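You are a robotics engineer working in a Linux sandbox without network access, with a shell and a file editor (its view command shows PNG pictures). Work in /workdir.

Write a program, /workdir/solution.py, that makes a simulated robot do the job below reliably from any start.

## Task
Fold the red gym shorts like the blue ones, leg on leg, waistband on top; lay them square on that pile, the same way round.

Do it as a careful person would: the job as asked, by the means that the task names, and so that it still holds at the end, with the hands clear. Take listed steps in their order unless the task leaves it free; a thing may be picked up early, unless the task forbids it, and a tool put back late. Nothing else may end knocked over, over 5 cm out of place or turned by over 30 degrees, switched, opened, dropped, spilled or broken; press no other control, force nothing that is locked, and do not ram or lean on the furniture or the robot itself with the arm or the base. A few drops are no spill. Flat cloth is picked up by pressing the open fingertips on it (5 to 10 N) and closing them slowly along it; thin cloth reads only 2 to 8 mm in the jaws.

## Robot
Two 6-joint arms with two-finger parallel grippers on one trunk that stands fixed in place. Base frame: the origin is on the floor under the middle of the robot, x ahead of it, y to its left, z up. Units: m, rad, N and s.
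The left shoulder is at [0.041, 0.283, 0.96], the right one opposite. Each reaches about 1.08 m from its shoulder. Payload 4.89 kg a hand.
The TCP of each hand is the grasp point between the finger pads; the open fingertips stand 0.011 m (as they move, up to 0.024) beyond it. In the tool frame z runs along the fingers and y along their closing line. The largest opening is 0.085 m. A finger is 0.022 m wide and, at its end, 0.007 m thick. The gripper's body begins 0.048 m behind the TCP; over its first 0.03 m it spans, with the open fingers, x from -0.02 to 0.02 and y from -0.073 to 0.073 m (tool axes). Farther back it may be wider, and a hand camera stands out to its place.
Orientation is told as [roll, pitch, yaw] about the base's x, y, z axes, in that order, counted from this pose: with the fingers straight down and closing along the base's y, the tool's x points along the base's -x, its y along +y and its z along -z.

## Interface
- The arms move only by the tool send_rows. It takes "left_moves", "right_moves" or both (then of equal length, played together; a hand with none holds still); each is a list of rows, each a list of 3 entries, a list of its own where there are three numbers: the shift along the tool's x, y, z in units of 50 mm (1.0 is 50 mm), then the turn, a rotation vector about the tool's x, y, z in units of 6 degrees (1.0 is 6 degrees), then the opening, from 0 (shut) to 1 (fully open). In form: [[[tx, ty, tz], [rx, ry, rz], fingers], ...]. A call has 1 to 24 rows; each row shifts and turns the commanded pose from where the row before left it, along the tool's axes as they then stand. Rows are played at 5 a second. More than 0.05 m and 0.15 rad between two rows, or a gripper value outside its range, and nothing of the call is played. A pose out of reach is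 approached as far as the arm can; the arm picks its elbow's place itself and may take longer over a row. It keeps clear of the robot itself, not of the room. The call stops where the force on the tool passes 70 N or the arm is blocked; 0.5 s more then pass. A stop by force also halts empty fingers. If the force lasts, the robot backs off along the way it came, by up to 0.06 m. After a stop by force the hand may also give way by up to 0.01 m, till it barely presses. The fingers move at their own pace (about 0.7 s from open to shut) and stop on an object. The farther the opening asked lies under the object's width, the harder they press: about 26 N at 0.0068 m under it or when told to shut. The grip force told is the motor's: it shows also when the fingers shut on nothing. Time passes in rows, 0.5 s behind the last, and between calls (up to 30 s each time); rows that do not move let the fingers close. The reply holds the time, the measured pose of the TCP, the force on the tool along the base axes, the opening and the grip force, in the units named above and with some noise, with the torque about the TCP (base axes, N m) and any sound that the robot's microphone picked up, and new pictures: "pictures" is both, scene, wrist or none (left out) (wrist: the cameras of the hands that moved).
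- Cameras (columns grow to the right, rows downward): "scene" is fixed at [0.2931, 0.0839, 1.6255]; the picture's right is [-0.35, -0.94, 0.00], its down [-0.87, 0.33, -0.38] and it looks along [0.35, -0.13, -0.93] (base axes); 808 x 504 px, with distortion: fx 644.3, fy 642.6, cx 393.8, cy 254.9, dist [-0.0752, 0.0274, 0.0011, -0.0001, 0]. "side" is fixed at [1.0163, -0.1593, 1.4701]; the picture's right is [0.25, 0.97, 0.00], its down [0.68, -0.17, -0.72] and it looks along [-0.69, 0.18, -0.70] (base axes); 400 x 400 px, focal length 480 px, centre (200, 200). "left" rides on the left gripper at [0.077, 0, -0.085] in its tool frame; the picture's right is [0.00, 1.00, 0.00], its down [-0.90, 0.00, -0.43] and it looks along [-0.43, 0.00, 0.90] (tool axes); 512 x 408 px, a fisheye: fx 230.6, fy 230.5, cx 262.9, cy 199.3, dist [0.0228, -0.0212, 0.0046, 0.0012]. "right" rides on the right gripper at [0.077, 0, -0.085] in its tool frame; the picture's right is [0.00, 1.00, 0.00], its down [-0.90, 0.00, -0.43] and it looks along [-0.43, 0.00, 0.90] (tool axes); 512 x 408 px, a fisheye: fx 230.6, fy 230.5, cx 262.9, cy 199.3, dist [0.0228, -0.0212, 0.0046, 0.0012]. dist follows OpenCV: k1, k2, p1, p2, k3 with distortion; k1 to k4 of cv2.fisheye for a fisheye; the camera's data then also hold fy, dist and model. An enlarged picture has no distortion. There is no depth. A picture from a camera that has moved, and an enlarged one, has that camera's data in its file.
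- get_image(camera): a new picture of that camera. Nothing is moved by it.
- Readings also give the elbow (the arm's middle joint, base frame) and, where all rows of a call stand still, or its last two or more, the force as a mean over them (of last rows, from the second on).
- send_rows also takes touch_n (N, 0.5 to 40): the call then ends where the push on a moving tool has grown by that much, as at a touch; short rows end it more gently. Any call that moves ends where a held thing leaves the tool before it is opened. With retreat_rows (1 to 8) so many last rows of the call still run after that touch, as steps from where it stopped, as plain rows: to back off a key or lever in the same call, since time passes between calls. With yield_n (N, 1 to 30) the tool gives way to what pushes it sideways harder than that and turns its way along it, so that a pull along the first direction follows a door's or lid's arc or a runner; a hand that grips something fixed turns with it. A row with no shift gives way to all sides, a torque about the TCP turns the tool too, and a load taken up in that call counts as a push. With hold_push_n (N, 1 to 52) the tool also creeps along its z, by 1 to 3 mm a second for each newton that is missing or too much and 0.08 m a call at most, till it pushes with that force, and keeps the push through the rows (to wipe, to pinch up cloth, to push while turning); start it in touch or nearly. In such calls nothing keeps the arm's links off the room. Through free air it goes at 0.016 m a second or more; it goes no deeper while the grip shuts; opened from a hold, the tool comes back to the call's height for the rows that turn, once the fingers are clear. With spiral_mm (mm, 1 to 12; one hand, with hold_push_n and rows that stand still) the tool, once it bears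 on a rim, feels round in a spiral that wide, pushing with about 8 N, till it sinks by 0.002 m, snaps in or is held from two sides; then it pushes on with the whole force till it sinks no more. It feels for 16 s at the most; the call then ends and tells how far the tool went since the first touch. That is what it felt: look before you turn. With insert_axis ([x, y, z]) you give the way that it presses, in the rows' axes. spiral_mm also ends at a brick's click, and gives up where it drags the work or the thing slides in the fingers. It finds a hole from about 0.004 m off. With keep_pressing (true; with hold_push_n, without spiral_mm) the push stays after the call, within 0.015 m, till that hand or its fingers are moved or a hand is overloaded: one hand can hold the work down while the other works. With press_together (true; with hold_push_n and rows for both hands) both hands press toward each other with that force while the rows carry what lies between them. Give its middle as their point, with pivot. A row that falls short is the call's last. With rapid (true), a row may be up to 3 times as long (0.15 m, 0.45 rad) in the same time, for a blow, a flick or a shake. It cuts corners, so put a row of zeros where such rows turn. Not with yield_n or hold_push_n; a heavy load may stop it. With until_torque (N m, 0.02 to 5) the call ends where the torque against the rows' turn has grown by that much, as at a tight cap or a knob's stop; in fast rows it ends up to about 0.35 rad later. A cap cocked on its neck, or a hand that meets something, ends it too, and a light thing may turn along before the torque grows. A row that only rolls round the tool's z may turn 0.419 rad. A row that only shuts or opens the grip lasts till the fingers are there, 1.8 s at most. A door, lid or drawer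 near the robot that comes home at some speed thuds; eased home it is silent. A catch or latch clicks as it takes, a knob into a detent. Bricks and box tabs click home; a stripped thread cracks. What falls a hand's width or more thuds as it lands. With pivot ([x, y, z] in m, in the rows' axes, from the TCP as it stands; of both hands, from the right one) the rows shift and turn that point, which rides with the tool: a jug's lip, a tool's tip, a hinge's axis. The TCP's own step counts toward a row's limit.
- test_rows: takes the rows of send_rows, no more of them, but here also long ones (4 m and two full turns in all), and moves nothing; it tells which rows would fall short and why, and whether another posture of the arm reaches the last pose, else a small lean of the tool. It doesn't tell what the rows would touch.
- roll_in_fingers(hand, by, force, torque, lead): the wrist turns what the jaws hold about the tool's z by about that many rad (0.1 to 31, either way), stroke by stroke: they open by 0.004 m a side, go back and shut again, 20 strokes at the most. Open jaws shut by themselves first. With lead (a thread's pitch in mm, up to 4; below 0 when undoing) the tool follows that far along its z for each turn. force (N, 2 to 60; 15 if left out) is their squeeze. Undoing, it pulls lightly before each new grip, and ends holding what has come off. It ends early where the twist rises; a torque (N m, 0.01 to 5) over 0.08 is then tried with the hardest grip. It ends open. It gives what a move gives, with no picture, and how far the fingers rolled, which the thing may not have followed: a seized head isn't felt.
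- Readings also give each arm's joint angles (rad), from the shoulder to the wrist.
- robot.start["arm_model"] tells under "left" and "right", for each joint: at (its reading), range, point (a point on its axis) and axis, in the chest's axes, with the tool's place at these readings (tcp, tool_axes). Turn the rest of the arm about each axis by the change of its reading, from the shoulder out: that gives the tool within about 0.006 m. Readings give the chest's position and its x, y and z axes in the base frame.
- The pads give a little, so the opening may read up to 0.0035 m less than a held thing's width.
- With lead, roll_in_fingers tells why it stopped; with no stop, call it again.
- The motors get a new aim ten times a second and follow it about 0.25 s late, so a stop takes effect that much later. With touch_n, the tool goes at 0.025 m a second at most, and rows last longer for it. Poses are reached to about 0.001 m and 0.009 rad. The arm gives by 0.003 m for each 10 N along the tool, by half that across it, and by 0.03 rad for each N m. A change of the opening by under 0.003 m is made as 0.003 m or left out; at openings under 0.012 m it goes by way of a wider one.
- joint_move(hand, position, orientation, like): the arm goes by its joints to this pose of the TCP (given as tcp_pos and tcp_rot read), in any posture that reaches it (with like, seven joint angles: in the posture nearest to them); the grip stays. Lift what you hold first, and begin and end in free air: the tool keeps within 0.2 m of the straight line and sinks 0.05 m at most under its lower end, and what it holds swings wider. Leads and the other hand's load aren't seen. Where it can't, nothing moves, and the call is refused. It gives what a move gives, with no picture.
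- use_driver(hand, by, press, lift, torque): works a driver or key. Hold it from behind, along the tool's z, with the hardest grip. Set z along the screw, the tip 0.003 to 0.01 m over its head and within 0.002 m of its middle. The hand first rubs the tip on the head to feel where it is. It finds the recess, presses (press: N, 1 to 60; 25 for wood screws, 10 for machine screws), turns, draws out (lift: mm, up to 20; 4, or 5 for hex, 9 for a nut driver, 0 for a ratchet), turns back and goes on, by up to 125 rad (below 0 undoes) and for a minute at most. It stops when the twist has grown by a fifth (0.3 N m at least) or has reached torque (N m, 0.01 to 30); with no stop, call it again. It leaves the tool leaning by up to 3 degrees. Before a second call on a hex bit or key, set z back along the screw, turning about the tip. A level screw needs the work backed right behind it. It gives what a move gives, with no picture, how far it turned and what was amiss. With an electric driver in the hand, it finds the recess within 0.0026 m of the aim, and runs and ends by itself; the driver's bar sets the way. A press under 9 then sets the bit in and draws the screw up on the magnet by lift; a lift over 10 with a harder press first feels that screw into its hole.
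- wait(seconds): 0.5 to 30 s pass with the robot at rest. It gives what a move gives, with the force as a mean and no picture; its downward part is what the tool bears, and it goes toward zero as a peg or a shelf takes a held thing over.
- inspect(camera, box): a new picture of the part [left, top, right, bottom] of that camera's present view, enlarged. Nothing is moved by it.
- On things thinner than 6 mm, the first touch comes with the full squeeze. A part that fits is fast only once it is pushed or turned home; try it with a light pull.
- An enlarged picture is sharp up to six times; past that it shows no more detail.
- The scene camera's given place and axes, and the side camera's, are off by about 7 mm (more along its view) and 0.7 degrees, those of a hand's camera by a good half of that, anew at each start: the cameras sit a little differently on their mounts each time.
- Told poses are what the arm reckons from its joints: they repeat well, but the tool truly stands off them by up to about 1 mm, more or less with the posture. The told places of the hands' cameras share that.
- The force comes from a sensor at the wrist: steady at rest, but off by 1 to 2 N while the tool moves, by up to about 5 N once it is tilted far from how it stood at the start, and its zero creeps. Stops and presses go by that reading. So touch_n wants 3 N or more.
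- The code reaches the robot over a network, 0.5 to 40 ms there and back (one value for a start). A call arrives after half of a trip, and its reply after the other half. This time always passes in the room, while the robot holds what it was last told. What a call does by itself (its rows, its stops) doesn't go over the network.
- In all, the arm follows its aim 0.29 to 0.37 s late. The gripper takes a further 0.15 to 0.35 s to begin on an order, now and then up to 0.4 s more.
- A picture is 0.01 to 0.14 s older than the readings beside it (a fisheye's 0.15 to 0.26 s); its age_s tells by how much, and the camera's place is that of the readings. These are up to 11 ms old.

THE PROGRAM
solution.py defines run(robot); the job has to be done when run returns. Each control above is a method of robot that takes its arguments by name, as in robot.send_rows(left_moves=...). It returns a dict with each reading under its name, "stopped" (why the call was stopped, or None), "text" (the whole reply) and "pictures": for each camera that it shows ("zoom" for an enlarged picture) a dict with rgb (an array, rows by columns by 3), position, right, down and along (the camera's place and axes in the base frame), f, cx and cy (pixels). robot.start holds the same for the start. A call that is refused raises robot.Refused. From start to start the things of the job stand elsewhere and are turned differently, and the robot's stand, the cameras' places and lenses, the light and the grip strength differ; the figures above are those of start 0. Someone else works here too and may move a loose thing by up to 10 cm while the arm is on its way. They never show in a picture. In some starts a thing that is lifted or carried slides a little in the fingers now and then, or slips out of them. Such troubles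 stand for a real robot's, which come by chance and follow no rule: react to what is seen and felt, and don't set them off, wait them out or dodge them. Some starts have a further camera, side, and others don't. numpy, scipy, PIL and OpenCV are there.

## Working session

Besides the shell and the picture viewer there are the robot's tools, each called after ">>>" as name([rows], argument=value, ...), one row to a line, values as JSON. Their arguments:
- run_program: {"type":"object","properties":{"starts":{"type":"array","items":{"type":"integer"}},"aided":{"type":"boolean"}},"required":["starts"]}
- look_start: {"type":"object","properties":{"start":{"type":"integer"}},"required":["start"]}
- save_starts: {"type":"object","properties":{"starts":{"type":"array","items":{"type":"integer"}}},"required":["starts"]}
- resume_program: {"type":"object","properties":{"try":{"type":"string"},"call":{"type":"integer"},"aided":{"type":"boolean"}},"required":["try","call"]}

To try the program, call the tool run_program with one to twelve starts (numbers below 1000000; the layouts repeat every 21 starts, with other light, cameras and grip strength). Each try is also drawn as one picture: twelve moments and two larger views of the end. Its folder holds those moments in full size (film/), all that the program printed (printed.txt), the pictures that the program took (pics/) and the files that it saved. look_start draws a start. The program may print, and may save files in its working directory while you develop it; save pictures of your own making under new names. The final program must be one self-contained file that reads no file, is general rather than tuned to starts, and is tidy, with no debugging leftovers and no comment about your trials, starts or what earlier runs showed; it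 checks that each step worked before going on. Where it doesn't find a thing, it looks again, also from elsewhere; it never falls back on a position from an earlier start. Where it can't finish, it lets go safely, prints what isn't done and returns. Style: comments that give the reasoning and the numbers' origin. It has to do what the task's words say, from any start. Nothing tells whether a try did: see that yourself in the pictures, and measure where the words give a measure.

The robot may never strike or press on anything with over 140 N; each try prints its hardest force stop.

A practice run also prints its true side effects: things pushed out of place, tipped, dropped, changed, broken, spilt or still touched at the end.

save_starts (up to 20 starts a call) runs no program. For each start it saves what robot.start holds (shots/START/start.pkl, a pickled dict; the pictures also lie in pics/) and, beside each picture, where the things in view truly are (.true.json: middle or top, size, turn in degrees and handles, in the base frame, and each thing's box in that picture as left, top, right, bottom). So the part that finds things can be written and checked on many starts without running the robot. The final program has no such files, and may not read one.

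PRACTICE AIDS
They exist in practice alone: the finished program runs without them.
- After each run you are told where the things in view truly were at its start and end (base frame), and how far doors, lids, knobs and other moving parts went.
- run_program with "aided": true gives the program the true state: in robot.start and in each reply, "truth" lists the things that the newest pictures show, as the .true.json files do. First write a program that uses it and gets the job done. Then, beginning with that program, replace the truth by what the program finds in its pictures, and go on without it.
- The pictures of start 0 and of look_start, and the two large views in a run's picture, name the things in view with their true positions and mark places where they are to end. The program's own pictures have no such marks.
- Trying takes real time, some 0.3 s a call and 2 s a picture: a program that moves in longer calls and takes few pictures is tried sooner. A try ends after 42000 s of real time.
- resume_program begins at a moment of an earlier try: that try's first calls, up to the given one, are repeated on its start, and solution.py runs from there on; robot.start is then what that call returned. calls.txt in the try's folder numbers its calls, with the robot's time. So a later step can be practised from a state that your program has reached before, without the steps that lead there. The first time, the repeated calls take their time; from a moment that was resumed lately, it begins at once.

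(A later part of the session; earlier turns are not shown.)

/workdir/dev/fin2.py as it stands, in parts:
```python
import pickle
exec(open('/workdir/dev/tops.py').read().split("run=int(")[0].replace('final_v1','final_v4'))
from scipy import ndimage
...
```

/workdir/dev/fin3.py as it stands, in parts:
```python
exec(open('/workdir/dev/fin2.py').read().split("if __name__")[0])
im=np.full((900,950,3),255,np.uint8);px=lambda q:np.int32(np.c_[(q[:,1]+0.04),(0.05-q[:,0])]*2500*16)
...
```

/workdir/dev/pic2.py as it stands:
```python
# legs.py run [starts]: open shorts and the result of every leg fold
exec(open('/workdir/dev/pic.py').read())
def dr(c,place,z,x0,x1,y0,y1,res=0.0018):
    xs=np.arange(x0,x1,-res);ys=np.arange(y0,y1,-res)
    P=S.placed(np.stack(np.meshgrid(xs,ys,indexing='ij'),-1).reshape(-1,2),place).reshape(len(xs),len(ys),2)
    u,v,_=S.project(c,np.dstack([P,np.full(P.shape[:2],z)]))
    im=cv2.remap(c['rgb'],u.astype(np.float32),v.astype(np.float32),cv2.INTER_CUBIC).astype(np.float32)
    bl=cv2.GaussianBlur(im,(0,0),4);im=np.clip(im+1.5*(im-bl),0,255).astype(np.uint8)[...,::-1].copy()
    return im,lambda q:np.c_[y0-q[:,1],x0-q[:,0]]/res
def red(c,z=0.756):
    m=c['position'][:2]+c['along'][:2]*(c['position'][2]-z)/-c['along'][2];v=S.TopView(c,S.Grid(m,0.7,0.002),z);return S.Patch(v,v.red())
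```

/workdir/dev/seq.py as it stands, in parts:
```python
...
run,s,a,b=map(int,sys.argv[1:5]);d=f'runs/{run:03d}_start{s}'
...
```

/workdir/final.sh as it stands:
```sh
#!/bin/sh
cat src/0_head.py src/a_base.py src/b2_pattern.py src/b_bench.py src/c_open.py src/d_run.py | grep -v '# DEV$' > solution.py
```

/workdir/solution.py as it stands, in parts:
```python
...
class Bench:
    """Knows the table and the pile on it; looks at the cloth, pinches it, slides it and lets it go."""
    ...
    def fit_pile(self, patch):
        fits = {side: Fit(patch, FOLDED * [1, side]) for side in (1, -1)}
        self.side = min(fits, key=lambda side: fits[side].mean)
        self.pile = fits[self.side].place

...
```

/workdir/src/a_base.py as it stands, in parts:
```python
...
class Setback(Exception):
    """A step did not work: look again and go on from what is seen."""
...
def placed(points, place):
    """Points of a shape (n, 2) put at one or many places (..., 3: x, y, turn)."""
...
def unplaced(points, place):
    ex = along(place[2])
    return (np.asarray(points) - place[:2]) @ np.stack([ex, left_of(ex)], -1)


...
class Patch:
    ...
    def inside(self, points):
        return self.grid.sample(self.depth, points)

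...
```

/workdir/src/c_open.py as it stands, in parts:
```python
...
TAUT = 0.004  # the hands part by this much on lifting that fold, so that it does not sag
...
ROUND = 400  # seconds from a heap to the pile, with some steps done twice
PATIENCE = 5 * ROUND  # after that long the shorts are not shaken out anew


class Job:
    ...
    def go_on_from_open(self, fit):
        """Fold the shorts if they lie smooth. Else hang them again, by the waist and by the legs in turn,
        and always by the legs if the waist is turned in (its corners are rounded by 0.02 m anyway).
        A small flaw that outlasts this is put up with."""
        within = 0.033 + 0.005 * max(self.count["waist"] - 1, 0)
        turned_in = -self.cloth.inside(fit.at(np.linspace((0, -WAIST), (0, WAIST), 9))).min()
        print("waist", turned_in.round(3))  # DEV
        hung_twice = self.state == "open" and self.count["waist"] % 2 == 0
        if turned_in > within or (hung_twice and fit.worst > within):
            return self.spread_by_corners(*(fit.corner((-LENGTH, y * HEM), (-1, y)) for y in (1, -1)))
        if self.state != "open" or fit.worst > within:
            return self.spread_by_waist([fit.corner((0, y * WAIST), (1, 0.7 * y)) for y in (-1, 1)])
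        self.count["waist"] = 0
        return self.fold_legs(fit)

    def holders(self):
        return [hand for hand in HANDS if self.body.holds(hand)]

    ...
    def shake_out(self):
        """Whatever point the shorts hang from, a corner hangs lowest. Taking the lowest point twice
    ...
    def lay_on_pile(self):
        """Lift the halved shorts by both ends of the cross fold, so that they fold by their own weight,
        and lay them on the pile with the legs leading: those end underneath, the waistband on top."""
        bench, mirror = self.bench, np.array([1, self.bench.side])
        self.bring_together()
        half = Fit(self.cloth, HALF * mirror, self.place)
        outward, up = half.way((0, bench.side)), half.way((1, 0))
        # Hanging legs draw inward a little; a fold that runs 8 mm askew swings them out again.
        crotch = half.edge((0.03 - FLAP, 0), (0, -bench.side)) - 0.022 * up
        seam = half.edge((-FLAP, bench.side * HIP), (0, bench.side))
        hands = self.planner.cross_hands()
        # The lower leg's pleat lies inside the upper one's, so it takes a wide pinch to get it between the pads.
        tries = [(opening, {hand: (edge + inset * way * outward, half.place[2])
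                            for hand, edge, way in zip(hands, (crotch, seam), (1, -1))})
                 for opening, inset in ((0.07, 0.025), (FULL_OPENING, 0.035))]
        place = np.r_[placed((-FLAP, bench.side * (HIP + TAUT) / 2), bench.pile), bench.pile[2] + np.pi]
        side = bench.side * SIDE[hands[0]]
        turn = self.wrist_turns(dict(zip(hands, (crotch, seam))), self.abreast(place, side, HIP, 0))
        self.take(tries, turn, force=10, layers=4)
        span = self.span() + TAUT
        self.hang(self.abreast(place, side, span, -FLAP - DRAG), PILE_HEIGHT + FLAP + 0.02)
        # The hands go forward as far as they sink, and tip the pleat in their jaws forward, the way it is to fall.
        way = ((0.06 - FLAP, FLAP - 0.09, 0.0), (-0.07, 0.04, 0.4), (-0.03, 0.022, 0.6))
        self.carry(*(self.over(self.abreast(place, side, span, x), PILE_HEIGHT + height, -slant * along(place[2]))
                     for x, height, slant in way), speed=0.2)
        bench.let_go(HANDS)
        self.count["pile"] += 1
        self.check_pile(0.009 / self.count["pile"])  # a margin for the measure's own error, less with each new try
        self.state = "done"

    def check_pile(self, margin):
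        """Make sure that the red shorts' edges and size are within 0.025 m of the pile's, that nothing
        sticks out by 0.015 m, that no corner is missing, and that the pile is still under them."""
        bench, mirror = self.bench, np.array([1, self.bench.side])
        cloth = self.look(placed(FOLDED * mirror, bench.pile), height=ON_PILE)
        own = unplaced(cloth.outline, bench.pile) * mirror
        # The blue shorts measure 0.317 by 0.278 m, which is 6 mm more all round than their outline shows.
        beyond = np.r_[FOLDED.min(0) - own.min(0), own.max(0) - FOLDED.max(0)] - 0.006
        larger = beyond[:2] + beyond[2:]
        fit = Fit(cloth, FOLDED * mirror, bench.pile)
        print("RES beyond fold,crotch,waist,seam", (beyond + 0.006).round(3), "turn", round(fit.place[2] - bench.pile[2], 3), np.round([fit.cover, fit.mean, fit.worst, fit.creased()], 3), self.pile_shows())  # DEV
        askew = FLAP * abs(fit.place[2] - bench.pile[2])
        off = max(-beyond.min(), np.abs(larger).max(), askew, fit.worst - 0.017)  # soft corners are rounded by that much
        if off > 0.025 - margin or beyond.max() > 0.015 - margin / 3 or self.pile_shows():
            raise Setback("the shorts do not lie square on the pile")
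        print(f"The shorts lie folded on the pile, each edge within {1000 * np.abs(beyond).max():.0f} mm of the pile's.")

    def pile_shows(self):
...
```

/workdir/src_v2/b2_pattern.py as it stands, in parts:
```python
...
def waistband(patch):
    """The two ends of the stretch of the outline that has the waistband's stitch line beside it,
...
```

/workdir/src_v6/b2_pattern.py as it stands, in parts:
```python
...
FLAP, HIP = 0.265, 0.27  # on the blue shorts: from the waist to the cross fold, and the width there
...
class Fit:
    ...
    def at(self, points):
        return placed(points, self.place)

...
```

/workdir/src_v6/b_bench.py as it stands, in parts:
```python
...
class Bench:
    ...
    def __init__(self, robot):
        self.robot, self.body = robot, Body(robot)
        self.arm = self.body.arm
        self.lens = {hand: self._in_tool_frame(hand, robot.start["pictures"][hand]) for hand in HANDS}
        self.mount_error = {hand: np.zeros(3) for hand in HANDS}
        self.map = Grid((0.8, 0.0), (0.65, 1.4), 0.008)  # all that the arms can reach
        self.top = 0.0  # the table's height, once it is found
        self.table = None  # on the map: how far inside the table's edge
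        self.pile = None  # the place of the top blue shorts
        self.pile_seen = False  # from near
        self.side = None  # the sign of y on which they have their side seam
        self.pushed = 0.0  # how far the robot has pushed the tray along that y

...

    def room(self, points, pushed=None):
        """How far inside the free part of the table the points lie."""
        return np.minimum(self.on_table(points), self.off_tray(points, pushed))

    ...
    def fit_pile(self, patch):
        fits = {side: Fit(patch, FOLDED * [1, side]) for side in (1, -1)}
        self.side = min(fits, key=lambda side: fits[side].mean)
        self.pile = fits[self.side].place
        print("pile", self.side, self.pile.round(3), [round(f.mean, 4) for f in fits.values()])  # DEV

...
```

View /tmp/a.png

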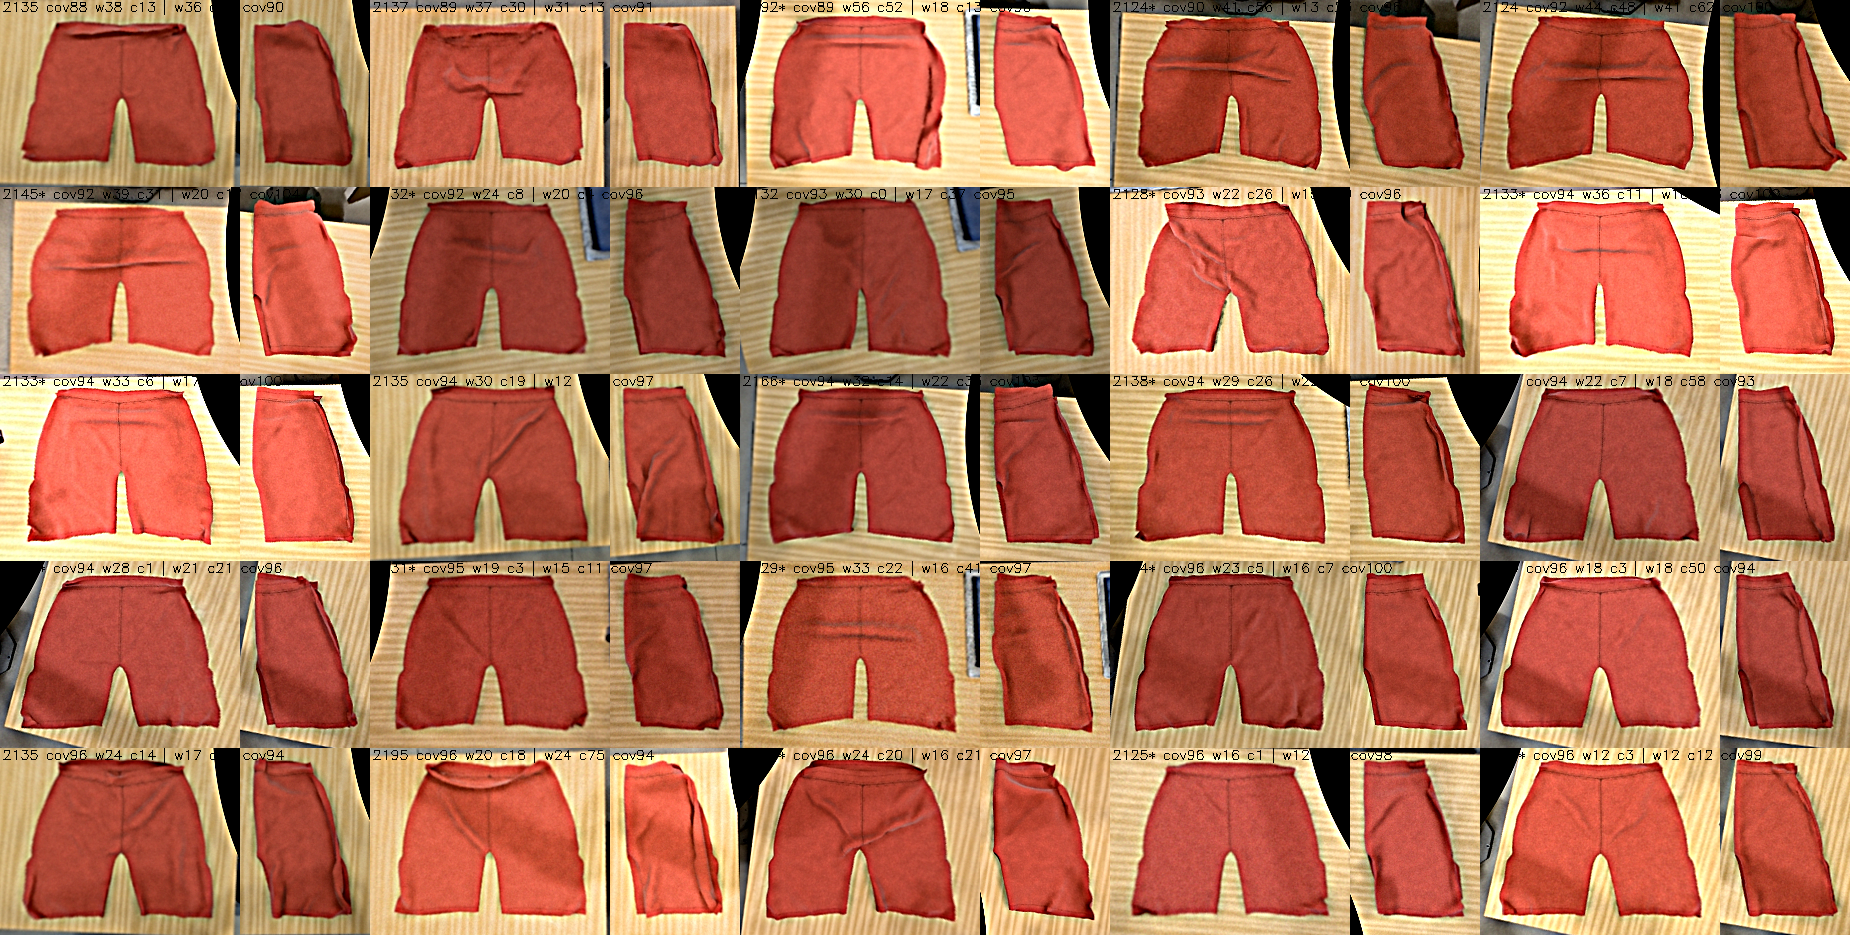

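```bash
cd /workdir && cat dev/seq.py; cat dev/pic.py | tail -5; for s in 2135 2137; do ls runs/029_start$s/pics | grep png | sed 's/_\(.\).*/\1/' | tr '\n' ' '; echo; done; cat runs/027_start2135/printed.txt; cat runs/027_start2140/printed.txt; grep -h "^#" runs/024_start1020/log.txt | tail -2 | cut -c1-60; grep -h "^#" runs/031_start2192/log.txt | sed -n '2p;$p' | cut -c1-60;  grep -h " w=" runs/031_start2192/log.txt | tail -1 | cut -c1-60
```

```text
# seq.py run start first last: every hand picture as a base-frame top view
exec(open('/workdir/dev/pic2.py').read())
run,s,a,b=map(int,sys.argv[1:5]);d=f'runs/{run:03d}_start{s}'
ps=[p for p in sorted(glob.glob(d+'/pics/*.png')) if 'left' in p or 'right' in p];calib(ps);ims=[]
y0=float(sys.argv[5]) if len(sys.argv)>5 else 1.0
for p in ps:
    k=int(p.split('/')[-1].split('_')[0])
    if a<=k<=b:
        im,_=dr(cam(p),np.zeros(3),0.756,1.3,0.25,y0,y0-1.4,0.006);cv2.putText(im,p.split('/')[-1][:5],(2,14),0,0.5,(0,255,0),2);ims.append(im)
k=6
ims+=[ims[0]*0]*(-len(ims)%k)
cv2.imwrite('/tmp/a.png',np.vstack([np.hstack(ims[i:i+k]) for i in range(0,len(ims),k)]))
def draw(c,place,side,z,W=360):
    xs=np.linspace(0.07,-0.335,W);ys=np.linspace(0.149*side+0.2025,0.149*side-0.2025,W)
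    P=S.placed(np.stack(np.meshgrid(xs,ys,indexing='ij'),-1).reshape(-1,2),place).reshape(W,W,2)
    u,v,_=S.project(c,np.dstack([P,np.full((W,W),z)]))
    return cv2.remap(c['rgb'],u.astype(np.float32),v.astype(np.float32),cv2.INTER_CUBIC)[...,::-1].copy(),lambda q:np.c_[(0.149*side+0.2025-q[:,1]),(0.07-q[:,0])]/0.405*(W-1)
000l 000r 000s 000s 002l 003r 011l 013l 016l 018l 021r 023r 026r 028r 031r 033r 036r 045r 047r 060r 070l 084r 095r 104l 117r 132r 137r 138l 144r 146r 156r 164l 177r 187r 195l 207r 219r 233r 238r 239l 245r 247r 255r 257r 268r 270r 272r 281r 293r 300l 310r 319r 327l 338r 350r 362r 375r 385r 392l 409r 419r 426l 438r 449r 462r 475r 487r 500l 512r 524r 535r 548r 553r 554l 559r 561r 569r 571r 582r 584r 586r 594r 605r 613l 624r 633r 641l 652r 661r 669l 680r 691r 704r 715r 720r 721l 726r 728r 737r 739r 749r 751r 759r 770r 779l 790r 802r 815r 827r 839r 852r 857r 858l 863r 865r 873r 875r 885r 893r 
000l 000r 000s 000s 002l 003r 011l 013l 016l 018l 021r 023r 026l 028l 037r 049l 059l 076l 088r 097r 110l 125l 135r 144r 156l 158l 172l 184l 194r 202r 214l 226l 240l 250l 258r 270l 283l 288r 289l 295l 297l 307r 315r 326l 339l 349l 356r 368l 381l 386r 387l 392l 394l 405l 412r 425l 437l 450l 459l 467r 479l 489r 496r 509l 521l 526r 527l 532l 535l 542l 544l 554l 556l 563l 574r 581r 590l 600r 607r 618l 628r 635r 646l 659l 668r 675r 686l 698l 710l 715r 716l 721r 724l 731l 733l 743l 750l 
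Going back a step: no corner of the shorts is within reach.
Going back a step: no corner of the shorts is within reach.
Going back a step: the upper leg does not lie smooth.
Going back a step: no corner of the shorts is within reach.
#102 get_image tidy_up>move_tray>look>find>view>picture {'ca
#103 t=251.8 w=2563 tidy_up>travel>play n=8 {'rapid': True} 
#2 t=528.6 w=3 show>travel>play n=13 {'rapid': True} l[0.503
#25 get_image show>picture {'camera': 'left'}
#24 t=569.0 w=380 show>travel>play n=7 {'rapid': True} l[0.5
```

```bash
cd /workdir && python dev/seq.py 29 2135 255 330 0.3 >/dev/null && cp /tmp/a.png /tmp/a1.png && python dev/seq.py 29 2137 542 630 1.0 >/dev/null && cp /tmp/a.png /tmp/a2.png && python dev/seq.py 27 2135 95 230 0.3 >/dev/null && python -c "
import cv2,numpy as np
cv2.imwrite('/tmp/b.png',np.vstack([cv2.imread(f'/tmp/{k}.png') for k in('a1','a2','a')]))"
```

```text
(no output)
```

View /tmp/b.png

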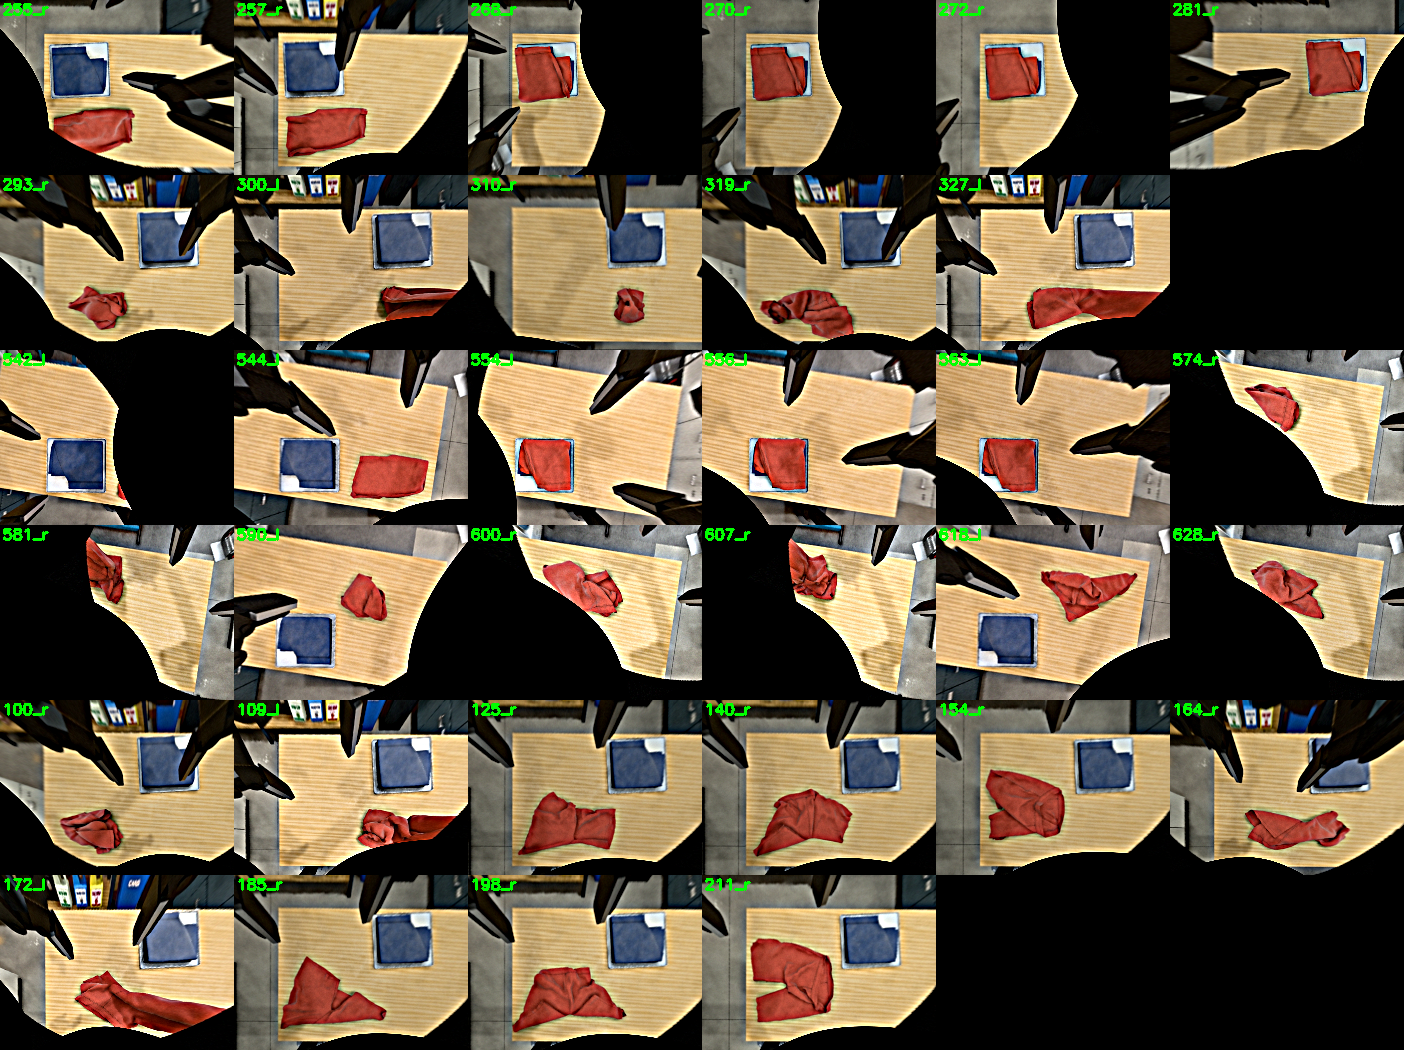

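```bash
cd /workdir && cp -r src src_v7 && python - <<'E'
def sub(f,a,b):
    s=open(f).read();assert s.count(a)==1,(a,s.count(a));open(f,'w').write(s.replace(a,b))
B,C='src/b_bench.py','src/c_open.py'
sub(B,'''        self.pile_seen = False  # from near
''','''        self.pile_fit = None  # their outline, as last seen
        self.pile_seen = False  # from near
''')
sub(B,'''        self.pile = fits[self.side].place
''','''        self.pile_fit = fits[self.side]
        self.pile = self.pile_fit.place
''')
sub(B,'''    def room(self, points, pushed=None):''','''    def off_pile(self, points):
        """How far outside the blue shorts' outline the points lie."""
        return -self.pile_fit.patch.inside(self.pile_fit.at(unplaced(points, self.pile)))

    def room(self, points, pushed=None):''')
sub(C,'''PATIENCE = 5 * ROUND  # after that long the shorts are not shaken out anew
''','''FUSS = 3 * ROUND  # for that long, a slight flaw is reason enough to begin again
PATIENCE = 7 * ROUND  # after that long the shorts are not shaken out anew
''')
sub(C,'''        A small flaw that outlasts this is put up with."""''','''        A pleat that outlasts four hangings by the waist is shaken out, or put up with if time is short."""''')
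sub(C,'''        if turned_in > within or (hung_twice and fit.worst > within):
''','''        if turned_in > within or (hung_twice and fit.worst > within):
            if self.count["waist"] >= 4 and self.has_time():
                self.count["waist"] = 0
                return self.shake_out()
''')
sub(C,'''    def holders(self):''','''    def has_time(self):
        return self.body.reading["t"] < FUSS

    def holders(self):''')
sub(C,'''        place = np.r_[placed((-FLAP, bench.side * (HIP + TAUT) / 2), bench.pile), bench.pile[2] + np.pi]
''','''        # The cloth comes to rest 2 mm nearer to the waist and 3 mm nearer to the side seam than it is aimed.
        aim = np.array([-FLAP - 0.002, (HIP + TAUT) / 2 - 0.003])
        place = np.r_[placed(aim * mirror, bench.pile), bench.pile[2] + np.pi]
''')
sub(C,'''        print(f"The shorts lie folded on the pile, each edge within {1000 * np.abs(beyond).max():.0f} mm of the pile's.")
''','''        # Inside those four edges, a hem may still reach into the notch beside the waistband.
        jut = bench.off_pile(cloth.outline).max()
        if jut > 0.015 and self.has_time():
            raise Setback(f"part of the shorts sticks out by {1000 * jut:.0f} mm")
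        print(f"The shorts lie folded on the pile, each edge within {1000 * np.abs(beyond).max():.0f} mm of the pile's; "
              f"they reach at most {1000 * jut:.0f} mm past the blue outline.")
''')
E
cat dev/all.sh dev/e7.py; sed -n 1,200p dev/fake.py | head -120
```

```text
#!/bin/sh
export HIDE='\|calibrate\|^pile\|variant\|^span\|^seen\|STEP\|flipped'"$H"
python dev/fake.py 0 1 2 3 5 6 7 8 9 > /tmp/f1.txt 2>&1 &
python dev/fake.py 10 11 13 14 15 16 17 18 19 20 > /tmp/f2.txt 2>&1; wait
cat /tmp/f1.txt /tmp/f2.txt | awk '/^==/{delete seen; n=0} /^spread plan/{n++; if(n<=3) next} !seen[$0]++' | sed 's/array//g' | cut -c1-${1:-200}

FAKE='fk' in os.getcwd()
PATIENCE=260 if FAKE else 650
def main(robot):
    j=Job(robot)
    try: j.do()
    except Failed as e: print('FAILED',e)
    j.tidy_up()
    pickle.dump(dict(mount=j.bench.mount_error,pile=j.bench.pile,top=j.bench.top,table=j.bench.table),open('my/bench.pkl','wb'))
"""Kinematic stand-in for the robot: the cloth is drawn wherever the program expects it. Catches crashes and bad rows."""
import pickle,numpy as np,cv2,sys,os,time,traceback
from scipy.spatial.transform import Rotation as Ro
M=pickle.load(open('/workdir/dev/maps.pkl','rb'))
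class Fake:
    class Refused(Exception):pass
    def __init__(s,i,G):
        s.G=G;S=pickle.load(open('/workdir/runs/009_start10/my/start.pkl','rb'));s.start=dict(S);s.m=M[i]
        s.grid=G['Grid']((0.8,0),(0.8,1.5),0.002);s.red=s.m['heap'];s.band=None;s.blue=s.m['goal'].copy();s.redz=0.754
        s.p={h:np.array(S[h+'_tcp_pos']) for h in G['HANDS']};s.R={h:Ro.from_euler('xyz',S[h+'_tcp_rot']).as_matrix()@G['FINGERS_DOWN'] for h in s.p}
        s.w={h:0.085 for h in s.p};s.t=0;s.n=0
        s.cam={h:{k:((S['pictures'][h][k]-(s.p[h] if k=='position' else 0))@s.R[h]) for k in('position','right','down','along')} for h in s.p}
        s.body=G['Body'](s);J,B=G['Job'],G['Bench']
        for C,n in ((J,'look'),(J,'lower_seam'),(B,'push_tray')):
            if not hasattr(C,'_'+n): setattr(C,'_'+n,getattr(C,n))
        def look(j,points,margin=0.05,height=0.004):
            P=np.array(points)
            if P.ndim==2 and (len(P)<30 or height>0.01):
                s.red=P;s.redz=0.75+height;s.band=None
                if len(P)==4:
                    s.n+=1
                    if s.n==1: s.red=np.array([P[0],P[1],P[2]*.6+P[3]*.4,P[2]*.5+P[3]*.5])
                    else: s.red=np.array([P[0],(P[0]+P[1])*.43+(P[2]+P[3])*.07,P[1],P[2]*.8+P[1]*.13+P[0]*.07,P[3]*.8+P[0]*.13+P[1]*.07])
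            return J._look(j,points,margin,height)
        def push(b,pushed):
            old=b.pile.copy();B._push_tray(b,pushed);s.blue+=b.pile-old;print('push',round(pushed,3),'cloth off tray',b.off_tray(s.red).min().round(3))
        def lower(j,fit,place,hands):
            pulled=np.linalg.norm(place[:2]-fit.place[:2])>0.01
            s.red=G['placed'](G['OPEN'],np.r_[G['placed']((-0.01,0.02),place),place[2]+0.08] if pulled else place+[0,0,0.03]);return J._lower_seam(j,fit,place,hands)
        J.lower_seam=lower;J.look=look;B.push_tray=push
    def reply(s,st=None,pics={}):
        o=dict(stopped=st,text='t:',t=round(s.t,1),pictures=pics,truth=s.start['truth'])
        for h in s.p:
            o[h+'_tcp_pos']=s.p[h].round(4).tolist();o[h+'_tcp_rot']=Ro.from_matrix(s.R[h]@s.G['FINGERS_DOWN']).as_euler('xyz').round(3).tolist()
            o[h+'_grip_width']=round(s.w[h],4);o[h+'_contact_force']=[0,0,0]
        return o
    def send_rows(s,**k):
        hs=[h for h in s.p if h+'_moves' in k];n=len(k[hs[0]+'_moves']);assert 1<=n<=24 and all(len(k[h+'_moves'])==n for h in hs)
        m=3 if k.get('rapid') else 1;s.t+=0.5+n/5;worst=1;gap=1;low=1
        assert not(k.get('rapid') and k.get('hold_push_n'))
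        for i in range(n):
            for h in hs:
                t,r,g=k[h+'_moves'][i];t=np.array(t)*.05;r=np.radians(r)*6
                assert np.linalg.norm(t)<=.05*m and np.linalg.norm(r)<=.15*m and 0<=g<=1,(t,r,g)
                s.p[h]=s.p[h]+s.R[h]@t;s.R[h]=s.R[h]@Ro.from_rotvec(r).as_matrix();s.w[h]=g*.085 if g>0 else (.006 if k.get('hold_push_n') or s.w[h]==.006 else 0)
                if k.get('touch_n')==5 and len(hs)==1 and s.p[h][2]<0.772: s.p[h][2]=0.772;return s.reply('touch')
            s.body.reading=s.reply();P={h:s.body.pose(h) for h in s.p}
            low=min(low,*[min(P[h][2]+s.G['shorter'](s.w[h]),(s.body.arm[h].balls(P[h])[:,2]-s.G['Arm'].RADII)[[13,15,16,17]].min())-0.75 for h in hs])
            worst=min(worst,*[s.body.arm[h].slack(P[h]) for h in hs]);gap=min(gap,s.body.gap(**P))
        st='>'.join(x.name for x in traceback.extract_stack() if x.filename.endswith('solution.py') and x.name not in('run','send','move','main','do','step','f'))
        if worst<-0.006 or gap<0.03 or low<0: print('WARN slack %.3f gap %.3f low %.3f'%(worst,gap,low),st)
        if st.endswith('pinch') and k.get('hold_push_n'):
            q=[(round(float(np.linalg.norm(P[h][4:])),2),round(float(s.R[h][2,1]),2)) for h in hs]
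            if max(a for a,b in q)>0.3 or max(abs(b) for a,b in q)>0.03: print('slant,unlevel',q,st)
        return s.reply()
    def get_image(s,camera):
        if camera not in s.p: return s.reply()
        h=camera;c=dict(s.start['pictures'][h]);G=s.G
        for k,v in s.cam[h].items(): c[k]=s.R[h]@v+(s.p[h] if k=='position' else 0)
        v,u=np.indices((408,512));x=(u-c['cx'])/c['f'];y=(v-c['cy'])/c['fy'];td=np.hypot(x,y)+1e-9;th=td.copy();k=c['dist']
        for _ in range(4): a=th*th;th=td/(1+a*(k[0]+a*(k[1]+a*(k[2]+a*k[3]))))
        d=(np.sin(th)*x/td)[...,None]*c['right']+(np.sin(th)*y/td)[...,None]*c['down']+np.cos(th)[...,None]*c['along']
        im=np.full((408,512,3),110,np.uint8)
        L=[(s.m['table'],.75,(225,190,130)),(G['placed'](G['FOLDED']*[1,-1],s.blue),.786,(45,60,105)),(s.red,s.redz,(190,65,55))]
        if s.band is not None:
            n=0.0025*G['left_of'](G['unit'](s.band[1]-s.band[0]));L.append((np.vstack([s.band+n,s.band[::-1]-n]),s.redz,(160,55,46)))
        for poly,z,col in L:
            P=c['position'][:2]+d[...,:2]*((c['position'][2]-z)/np.maximum(-d[...,2],.01))[...,None]
            q=((P-s.grid.corner)/s.grid.cell).astype(np.float32)
            im[cv2.remap(s.grid.filled(poly).astype(np.uint8),q[...,1],q[...,0],0)>0]=col
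        c['rgb']=im
        return s.reply(pics={h:c})
if __name__=='__main__':
    os.makedirs('/tmp/fk%d'%os.getpid(),exist_ok=True);os.chdir('/tmp/fk%d'%os.getpid())
    G={};exec(compile(open('/workdir/solution.py').read(),'solution.py','exec'),G)
    for i in map(int,sys.argv[1:]):
        t=time.time();G['run'](Fake(i,G));print('==',i,round(time.time()-t,1),flush=True);os.system("grep -v '^#\\|TRUE%s' log.txt; grep '^#.* t=' log.txt|tail -1|cut -c1-20"%os.environ.get('HIDE',''))
```

```bash
cd /workdir && python - <<'E'
f='src/c_open.py';s=open(f).read()
a='''        if jut > 0.015 and self.has_time():
'''
assert s.count(a)==1
open(f,'w').write(s.replace(a,a+'''            self.count.clear()  # so that the next round's checks are as strict as the first one's
'''))
E
./build.sh e7; dev/all.sh 160 | grep -c "lie folded"; cat /tmp/f1.txt /tmp/f2.txt | grep -E "CRASH|FAILED|Traceback|Going back|lie folded" | cut -c1-150 | sort | uniq -c; ./final.sh; cp solution.py final_v5.py; diff final_v4.py final_v5.py; awk 'length>125' solution.py | wc -l
cat > /tmp/chk.py <<'E'
exec(open('/workdir/dev/fin2.py').read().split("if __name__")[0].replace("'final_v4'","'final_v5'"))
d=[]
for r in R:
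    b=S.Bench.__new__(S.Bench);b.fit_pile(r['b']);sh=np.array([0.03,0.2]);b.pile=b.pile+np.r_[sh,0]
    d.append(b.off_pile(r['r'].outline+sh).max()-r['out'])
print('off_pile vs offline measure, worst difference',np.abs(d).max())
E
python /tmp/chk.py
```

```text
19
      2 Going back a step: the fingers did not get hold of the cloth.
      1 The shorts lie folded on the pile, each edge within 5 mm of the pile's; they reach at most 2 mm past the blue outline.
      1 The shorts lie folded on the pile, each edge within 5 mm of the pile's; they reach at most 3 mm past the blue outline.
      1 The shorts lie folded on the pile, each edge within 6 mm of the pile's; they reach at most 1 mm past the blue outline.
      3 The shorts lie folded on the pile, each edge within 6 mm of the pile's; they reach at most 2 mm past the blue outline.
      5 The shorts lie folded on the pile, each edge within 6 mm of the pile's; they reach at most 3 mm past the blue outline.
      1 The shorts lie folded on the pile, each edge within 6 mm of the pile's; they reach at most 4 mm past the blue outline.
      1 The shorts lie folded on the pile, each edge within 7 mm of the pile's; they reach at most 1 mm past the blue outline.
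      3 The shorts lie folded on the pile, each edge within 7 mm of the pile's; they reach at most 2 mm past the blue outline.
      1 The shorts lie folded on the pile, each edge within 7 mm of the pile's; they reach at most 3 mm past the blue outline.
      1 The shorts lie folded on the pile, each edge within 7 mm of the pile's; they reach at most 4 mm past the blue outline.
      1 The shorts lie folded on the pile, each edge within 8 mm of the pile's; they reach at most 3 mm past the blue outline.
553a554
>         self.pile_fit = None  # their outline, as last seen
582a584,587
>     def off_pile(self, points):
>         """How far outside the blue shorts' outline the points lie."""
>         return -self.pile_fit.patch.inside(self.pile_fit.at(unplaced(points, self.pile)))
> 
781c786,787
<         self.pile = fits[self.side].place
---
>         self.pile_fit = fits[self.side]
>         self.pile = self.pile_fit.place
1089c1095,1096
< PATIENCE = 5 * ROUND  # after that long the shorts are not shaken out anew
---
> FUSS = 3 * ROUND  # for that long, a slight flaw is reason enough to begin again
> PATIENCE = 7 * ROUND  # after that long the shorts are not shaken out anew
1146c1153
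<         A small flaw that outlasts this is put up with."""
---
>         A pleat that outlasts four hangings by the waist is shaken out, or put up with if time is short."""
1150a1158,1160
>             if self.count["waist"] >= 4 and self.has_time():
>                 self.count["waist"] = 0
>                 return self.shake_out()
1156a1167,1169
>     def has_time(self):
>         return self.body.reading["t"] < FUSS
> 
1482c1495,1497
<         place = np.r_[placed((-FLAP, bench.side * (HIP + TAUT) / 2), bench.pile), bench.pile[2] + np.pi]
---
>         # The cloth comes to rest 2 mm nearer to the waist and 3 mm nearer to the side seam than it is aimed.
>         aim = np.array([-FLAP - 0.002, (HIP + TAUT) / 2 - 0.003])
>         place = np.r_[placed(aim * mirror, bench.pile), bench.pile[2] + np.pi]
1511c1526,1532
<         print(f"The shorts lie folded on the pile, each edge within {1000 * np.abs(beyond).max():.0f} mm of the pile's.")
---
>         # Inside those four edges, a hem may still reach into the notch beside the waistband.
>         jut = bench.off_pile(cloth.outline).max()
>         if jut > 0.015 and self.has_time():
>             self.count.clear()  # so that the next round's checks are as strict as the first one's
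>             raise Setback(f"part of the shorts sticks out by {1000 * jut:.0f} mm")
>         print(f"The shorts lie folded on the pile, each edge within {1000 * np.abs(beyond).max():.0f} mm of the pile's; "
>               f"they reach at most {1000 * jut:.0f} mm past the blue outline.")
0
off_pile vs offline measure, worst difference 1.1449174941446927e-16
```

>>> run_program(starts=[2205,2206,2207,2208,2209,2210,2211,2212,2213,2214,2215,2216])

```text
start 2205: the program ran to its end; ended at 565 s after 224 calls; force stops 0; side effects: gym shorts on the floor; picture: runs/032_start2205/film.png
truly, at the start (base frame, m): red gym shorts middle [0.638, 0.086, 0.782], its own corners (two of the hem, then the upper outer ends) [[0.657, 0.047, 0.751], [0.751, 0.127, 0.751], [0.691, 0.214, 0.756], [0.572, 0.159, 0.752]], the middle of its top edge [0.683, 0.153, 0.751], 18% lying open
truly, at the end (base frame, m): red gym shorts middle [0.66, 0.509, 0.035], its own corners (two of the hem, then the upper outer ends) [[0.695, 0.507, 0.116], [0.594, 0.482, 0.001], [0.736, 0.432, 0.068], [0.714, 0.616, 0.001]], the middle of its top edge [0.696, 0.575, 0.002], 17% lying open
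Going back a step: the upper leg does not lie smooth.
Going back a step: the cloth slipped out of the fingers.
Going back a step: the upper leg does not lie smooth.
Not done: the red shorts do not lie folded on the pile, as the red shorts are not to be seen on the table.

start 2206: the program ran to its end; ended at 279 s after 108 calls; force stops 0; side effects: none; picture: runs/032_start2206/film.png
truly, at the start (base frame, m): red gym shorts middle [0.828, -0.392, 0.782], its own corners (two of the hem, then the upper outer ends) [[0.872, -0.394, 0.751], [0.845, -0.273, 0.751], [0.74, -0.287, 0.756], [0.733, -0.417, 0.752]], the middle of its top edge [0.79, -0.322, 0.751], 19% lying open; folded blue shorts middle [0.653, 0.165, 0.778], turned 99.0 degrees; folded blue shorts middle [0.662, 0.17, 0.762], turned 97.0 degrees; linen tray middle [0.651, 0.161, 0.756], turned 98.0 degrees
truly, at the end (base frame, m): red gym shorts middle [0.675, 0.163, 0.797], its own corners (two of the hem, then the upper outer ends) [[0.57, 0.299, 0.797], [0.601, 0.302, 0.788], [0.537, 0.176, 0.834], [0.522, 0.205, 0.802]], the middle of its top edge [0.538, 0.016, 0.79], 30% lying open
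The shorts lie folded on the pile, each edge within 6 mm of the pile's; they reach at most 14 mm past the blue outline.

start 2207: the program ran to its end; ended at 543 s after 219 calls; force stops 0; side effects: none; picture: runs/032_start2207/film.png
truly, at the start (base frame, m): red gym shorts middle [0.778, 0.224, 0.782], its own corners (two of the hem, then the upper outer ends) [[0.822, 0.23, 0.751], [0.774, 0.344, 0.752], [0.673, 0.313, 0.756], [0.69, 0.183, 0.752]], the middle of its top edge [0.728, 0.286, 0.751], 19% lying open
truly, at the end (base frame, m): red gym shorts middle [0.654, 0.731, 0.798], its own corners (two of the hem, then the upper outer ends) [[0.557, 0.87, 0.788], [0.588, 0.894, 0.792], [0.497, 0.762, 0.819], [0.517, 0.739, 0.79]], the middle of its top edge [0.512, 0.582, 0.801], 32% lying open
Going back a step: the shorts do not lie square on the pile.
The shorts lie folded on the pile, each edge within 11 mm of the pile's; they reach at most 13 mm past the blue outline.

start 2208: the program ran to its end; ended at 303 s after 126 calls; force stops 0; side effects: none; picture: runs/032_start2208/film.png
truly, at the start (base frame, m): red gym shorts middle [0.744, -0.1, 0.782], its own corners (two of the hem, then the upper outer ends) [[0.779, -0.126, 0.751], [0.824, -0.01, 0.751], [0.729, 0.037, 0.756], [0.651, -0.067, 0.752]], the middle of its top edge [0.751, -0.02, 0.751], 19% lying open; folded blue shorts middle [0.726, 0.395, 0.778], turned 82.0 degrees; folded blue shorts middle [0.736, 0.392, 0.762], turned 80.0 degrees; linen tray middle [0.723, 0.392, 0.756], turned 81.0 degrees
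truly, at the end (base frame, m): red gym shorts middle [0.746, 0.381, 0.797], its own corners (two of the hem, then the upper outer ends) [[0.689, 0.563, 0.785], [0.736, 0.534, 0.788], [0.603, 0.437, 0.82], [0.616, 0.458, 0.8]], the middle of its top edge [0.577, 0.277, 0.79], 31% lying open
The shorts lie folded on the pile, each edge within 5 mm of the pile's; they reach at most 14 mm past the blue outline.

start 2209: the program ran to its end; ended at 278 s after 106 calls; force stops 0; side effects: none; picture: runs/032_start2209/film.png
truly, at the start (base frame, m): red gym shorts middle [0.668, -0.442, 0.782], its own corners (two of the hem, then the upper outer ends) [[0.711, -0.434, 0.751], [0.656, -0.322, 0.751], [0.557, -0.36, 0.756], [0.581, -0.488, 0.752]], the middle of its top edge [0.614, -0.383, 0.751], 19% lying open; folded blue shorts middle [0.612, 0.07, 0.778], turned 88.0 degrees; folded blue shorts middle [0.622, 0.072, 0.762], turned 86.0 degrees; linen tray middle [0.609, 0.066, 0.756], turned 87.0 degrees
truly, at the end (base frame, m): red gym shorts middle [0.626, 0.063, 0.798], its own corners (two of the hem, then the upper outer ends) [[0.541, 0.213, 0.782], [0.587, 0.211, 0.788], [0.487, 0.104, 0.825], [0.473, 0.104, 0.792]], the middle of its top edge [0.478, -0.069, 0.801], 30% lying open
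The shorts lie folded on the pile, each edge within 12 mm of the pile's; they reach at most 12 mm past the blue outline.

start 2210: the program ran to its end; ended at 935 s after 367 calls; force stops 0; side effects: none; picture: runs/032_start2210/film.png
truly, at the start (base frame, m): red gym shorts middle [0.527, -0.526, 0.782], its own corners (two of the hem, then the upper outer ends) [[0.569, -0.535, 0.751], [0.561, -0.411, 0.752], [0.455, -0.409, 0.756], [0.429, -0.536, 0.752]], the middle of its top edge [0.499, -0.451, 0.751], 19% lying open; folded blue shorts middle [0.649, 0.07, 0.778], turned 83.0 degrees; folded blue shorts middle [0.659, 0.071, 0.762], turned 82.0 degrees; linen tray middle [0.646, 0.067, 0.756], turned 83.0 degrees
truly, at the end (base frame, m): red gym shorts middle [0.674, 0.058, 0.801], its own corners (two of the hem, then the upper outer ends) [[0.613, 0.195, 0.788], [0.674, 0.21, 0.787], [0.536, 0.13, 0.813], [0.555, 0.092, 0.804]], the middle of its top edge [0.514, -0.046, 0.809], 29% lying open
Going back a step: part of the shorts sticks out by 26 mm.
Going back a step: the legs do not lie on each other.
Going back a step: the upper leg does not lie smooth.
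The shorts lie folded on the pile, each edge within 15 mm of the pile's; they reach at most 11 mm past the blue outline.

start 2211: the program ran to its end; ended at 483 s after 194 calls; force stops 0; side effects: none; picture: runs/032_start2211/film.png
truly, at the start (base frame, m): red gym shorts middle [0.78, -0.085, 0.782], its own corners (two of the hem, then the upper outer ends) [[0.818, -0.107, 0.751], [0.849, 0.013, 0.751], [0.749, 0.049, 0.756], [0.685, -0.064, 0.752]], the middle of its top edge [0.778, -0.005, 0.751], 18% lying open; folded blue shorts middle [0.757, 0.473, 0.778], turned 88.0 degrees; folded blue shorts middle [0.767, 0.476, 0.762], turned 86.0 degrees; linen tray middle [0.754, 0.469, 0.756], turned 87.0 degrees
truly, at the end (base frame, m): red gym shorts middle [0.77, 0.444, 0.798], its own corners (two of the hem, then the upper outer ends) [[0.711, 0.599, 0.788], [0.733, 0.612, 0.788], [0.639, 0.497, 0.828], [0.618, 0.499, 0.792]], the middle of its top edge [0.612, 0.32, 0.796], 30% lying open
Going back a step: part of the shorts sticks out by 16 mm.
The shorts lie folded on the pile, each edge within 6 mm of the pile's; they reach at most 12 mm past the blue outline.

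start 2212: the program ran to its end; ended at 2330 s after 852 calls; force stops 0; side effects: none; picture: runs/032_start2212/film.png
truly, at the start (base frame, m): red gym shorts middle [0.818, 0.172, 0.782], its own corners (two of the hem, then the upper outer ends) [[0.777, 0.184, 0.751], [0.773, 0.06, 0.751], [0.878, 0.047, 0.756], [0.916, 0.172, 0.752]], the middle of its top edge [0.839, 0.094, 0.751], 18% lying open
truly, at the end (base frame, m): red gym shorts middle [0.931, -0.366, 0.801], its own corners (two of the hem, then the upper outer ends) [[1.04, -0.514, 0.803], [1.004, -0.502, 0.788], [1.075, -0.368, 0.816], [1.036, -0.371, 0.815]], the middle of its top edge [1.035, -0.209, 0.803], 29% lying open
Going back a step: the cloth slipped out of the fingers.
Going back a step: the upper leg does not lie smooth.
Going back a step: the cloth slipped out of the fingers.
Going back a step: no corner of the shorts is within reach.
Going back a step: no corner of the shorts is within reach.
The shorts lie folded on the pile, each edge within 7 mm of the pile's; they reach at most 17 mm past the blue outline.

start 2213: the program ran to its end; ended at 2484 s after 904 calls; force stops 0; side effects: none; picture: runs/032_start2213/film.png
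truly, at the start (base frame, m): red gym shorts middle [0.613, 0.109, 0.782], its own corners (two of the hem, then the upper outer ends) [[0.657, 0.109, 0.751], [0.623, 0.228, 0.751], [0.519, 0.21, 0.756], [0.519, 0.079, 0.752]], the middle of its top edge [0.571, 0.177, 0.751], 18% lying open; folded blue shorts middle [0.628, 0.555, 0.778], turned 87.0 degrees; folded blue shorts middle [0.638, 0.556, 0.762], turned 85.0 degrees; linen tray middle [0.625, 0.552, 0.756], turned 86.0 degrees
truly, at the end (base frame, m): red gym shorts middle [0.65, 0.537, 0.798], its own corners (two of the hem, then the upper outer ends) [[0.595, 0.682, 0.788], [0.605, 0.691, 0.798], [0.518, 0.608, 0.815], [0.518, 0.571, 0.794]], the middle of its top edge [0.485, 0.435, 0.804], 29% lying open
Going back a step: part of the shorts sticks out by 15 mm.
Going back a step: the cloth slipped out of the fingers.
Going back a step: the cloth slipped out of the fingers.
Going back a step: the cloth slipped out of the fingers.
Going back a step: the shorts do not lie square on the pile.
Going back a step: the shorts do not lie square on the pile.
Going back a step: no corner of the shorts is within reach.
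Going back a step: the cloth slipped out of the fingers.
Going back a step: the cloth slipped out of the fingers.
Going back a step: the cloth slipped out of the fingers.
The shorts lie folded on the pile, each edge within 19 mm of the pile's; they reach at most 15 mm past the blue outline.

start 2214: the program ran to its end; ended at 307 s after 119 calls; force stops 0; side effects: none; picture: runs/032_start2214/film.png
truly, at the start (base frame, m): red gym shorts middle [0.746, 0.246, 0.782], its own corners (two of the hem, then the upper outer ends) [[0.789, 0.237, 0.751], [0.779, 0.361, 0.752], [0.673, 0.363, 0.756], [0.649, 0.234, 0.752]], the middle of its top edge [0.718, 0.32, 0.751], 19% lying open; folded blue shorts middle [0.668, 0.791, 0.778], turned 93.0 degrees; folded blue shorts middle [0.677, 0.797, 0.762], turned 91.0 degrees; linen tray middle [0.665, 0.788, 0.756], turned 92.0 degrees
truly, at the end (base frame, m): red gym shorts middle [0.682, 0.766, 0.798], its own corners (two of the hem, then the upper outer ends) [[0.61, 0.918, 0.794], [0.647, 0.915, 0.787], [0.542, 0.803, 0.833], [0.539, 0.786, 0.794]], the middle of its top edge [0.531, 0.63, 0.793], 29% lying open
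The shorts lie folded on the pile, each edge within 9 mm of the pile's; they reach at most 11 mm past the blue outline.

start 2215: the program ran to its end; ended at 518 s after 206 calls; force stops 0; side effects: none; picture: runs/032_start2215/film.png
truly, at the start (base frame, m): red gym shorts middle [0.658, -0.013, 0.782], its own corners (two of the hem, then the upper outer ends) [[0.697, -0.032, 0.751], [0.721, 0.09, 0.751], [0.619, 0.119, 0.756], [0.561, 0.002, 0.752]], the middle of its top edge [0.651, 0.067, 0.751], 19% lying open
truly, at the end (base frame, m): red gym shorts middle [0.677, 0.565, 0.799], its own corners (two of the hem, then the upper outer ends) [[0.615, 0.733, 0.796], [0.694, 0.686, 0.787], [0.541, 0.596, 0.839], [0.544, 0.62, 0.797]], the middle of its top edge [0.509, 0.459, 0.802], 30% lying open
Going back a step: part of the shorts sticks out by 19 mm.
The shorts lie folded on the pile, each edge within 12 mm of the pile's; they reach at most 11 mm past the blue outline.

start 2216: the program ran to its end; ended at 1536 s after 567 calls; force stops 0; side effects: none; picture: runs/032_start2216/film.png
truly, at the start (base frame, m): red gym shorts middle [0.66, 0.004, 0.782], its own corners (two of the hem, then the upper outer ends) [[0.704, 0.002, 0.751], [0.676, 0.123, 0.751], [0.571, 0.109, 0.756], [0.566, -0.021, 0.752]], the middle of its top edge [0.622, 0.074, 0.751], 18% lying open
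truly, at the end (base frame, m): red gym shorts middle [0.531, 0.517, 0.799], its own corners (two of the hem, then the upper outer ends) [[0.488, 0.681, 0.788], [0.432, 0.667, 0.791], [0.405, 0.564, 0.788], [0.38, 0.55, 0.824]], the middle of its top edge [0.388, 0.377, 0.799], 29% lying open; folded blue shorts middle [0.509, 0.546, 0.778], turned 92.0 degrees; folded blue shorts middle [0.52, 0.546, 0.762], turned 90.0 degrees; linen tray middle [0.507, 0.541, 0.756], turned 91.0 degrees
Going back a step: the upper leg does not lie smooth.
Going back a step: the fingers did not get hold of the cloth.
Going back a step: part of the shorts sticks out by 21 mm.
Going back a step: part of the shorts sticks out by 16 mm.
The shorts lie folded on the pile, each edge within 10 mm of the pile's; they reach at most 13 mm past the blue outline.
```

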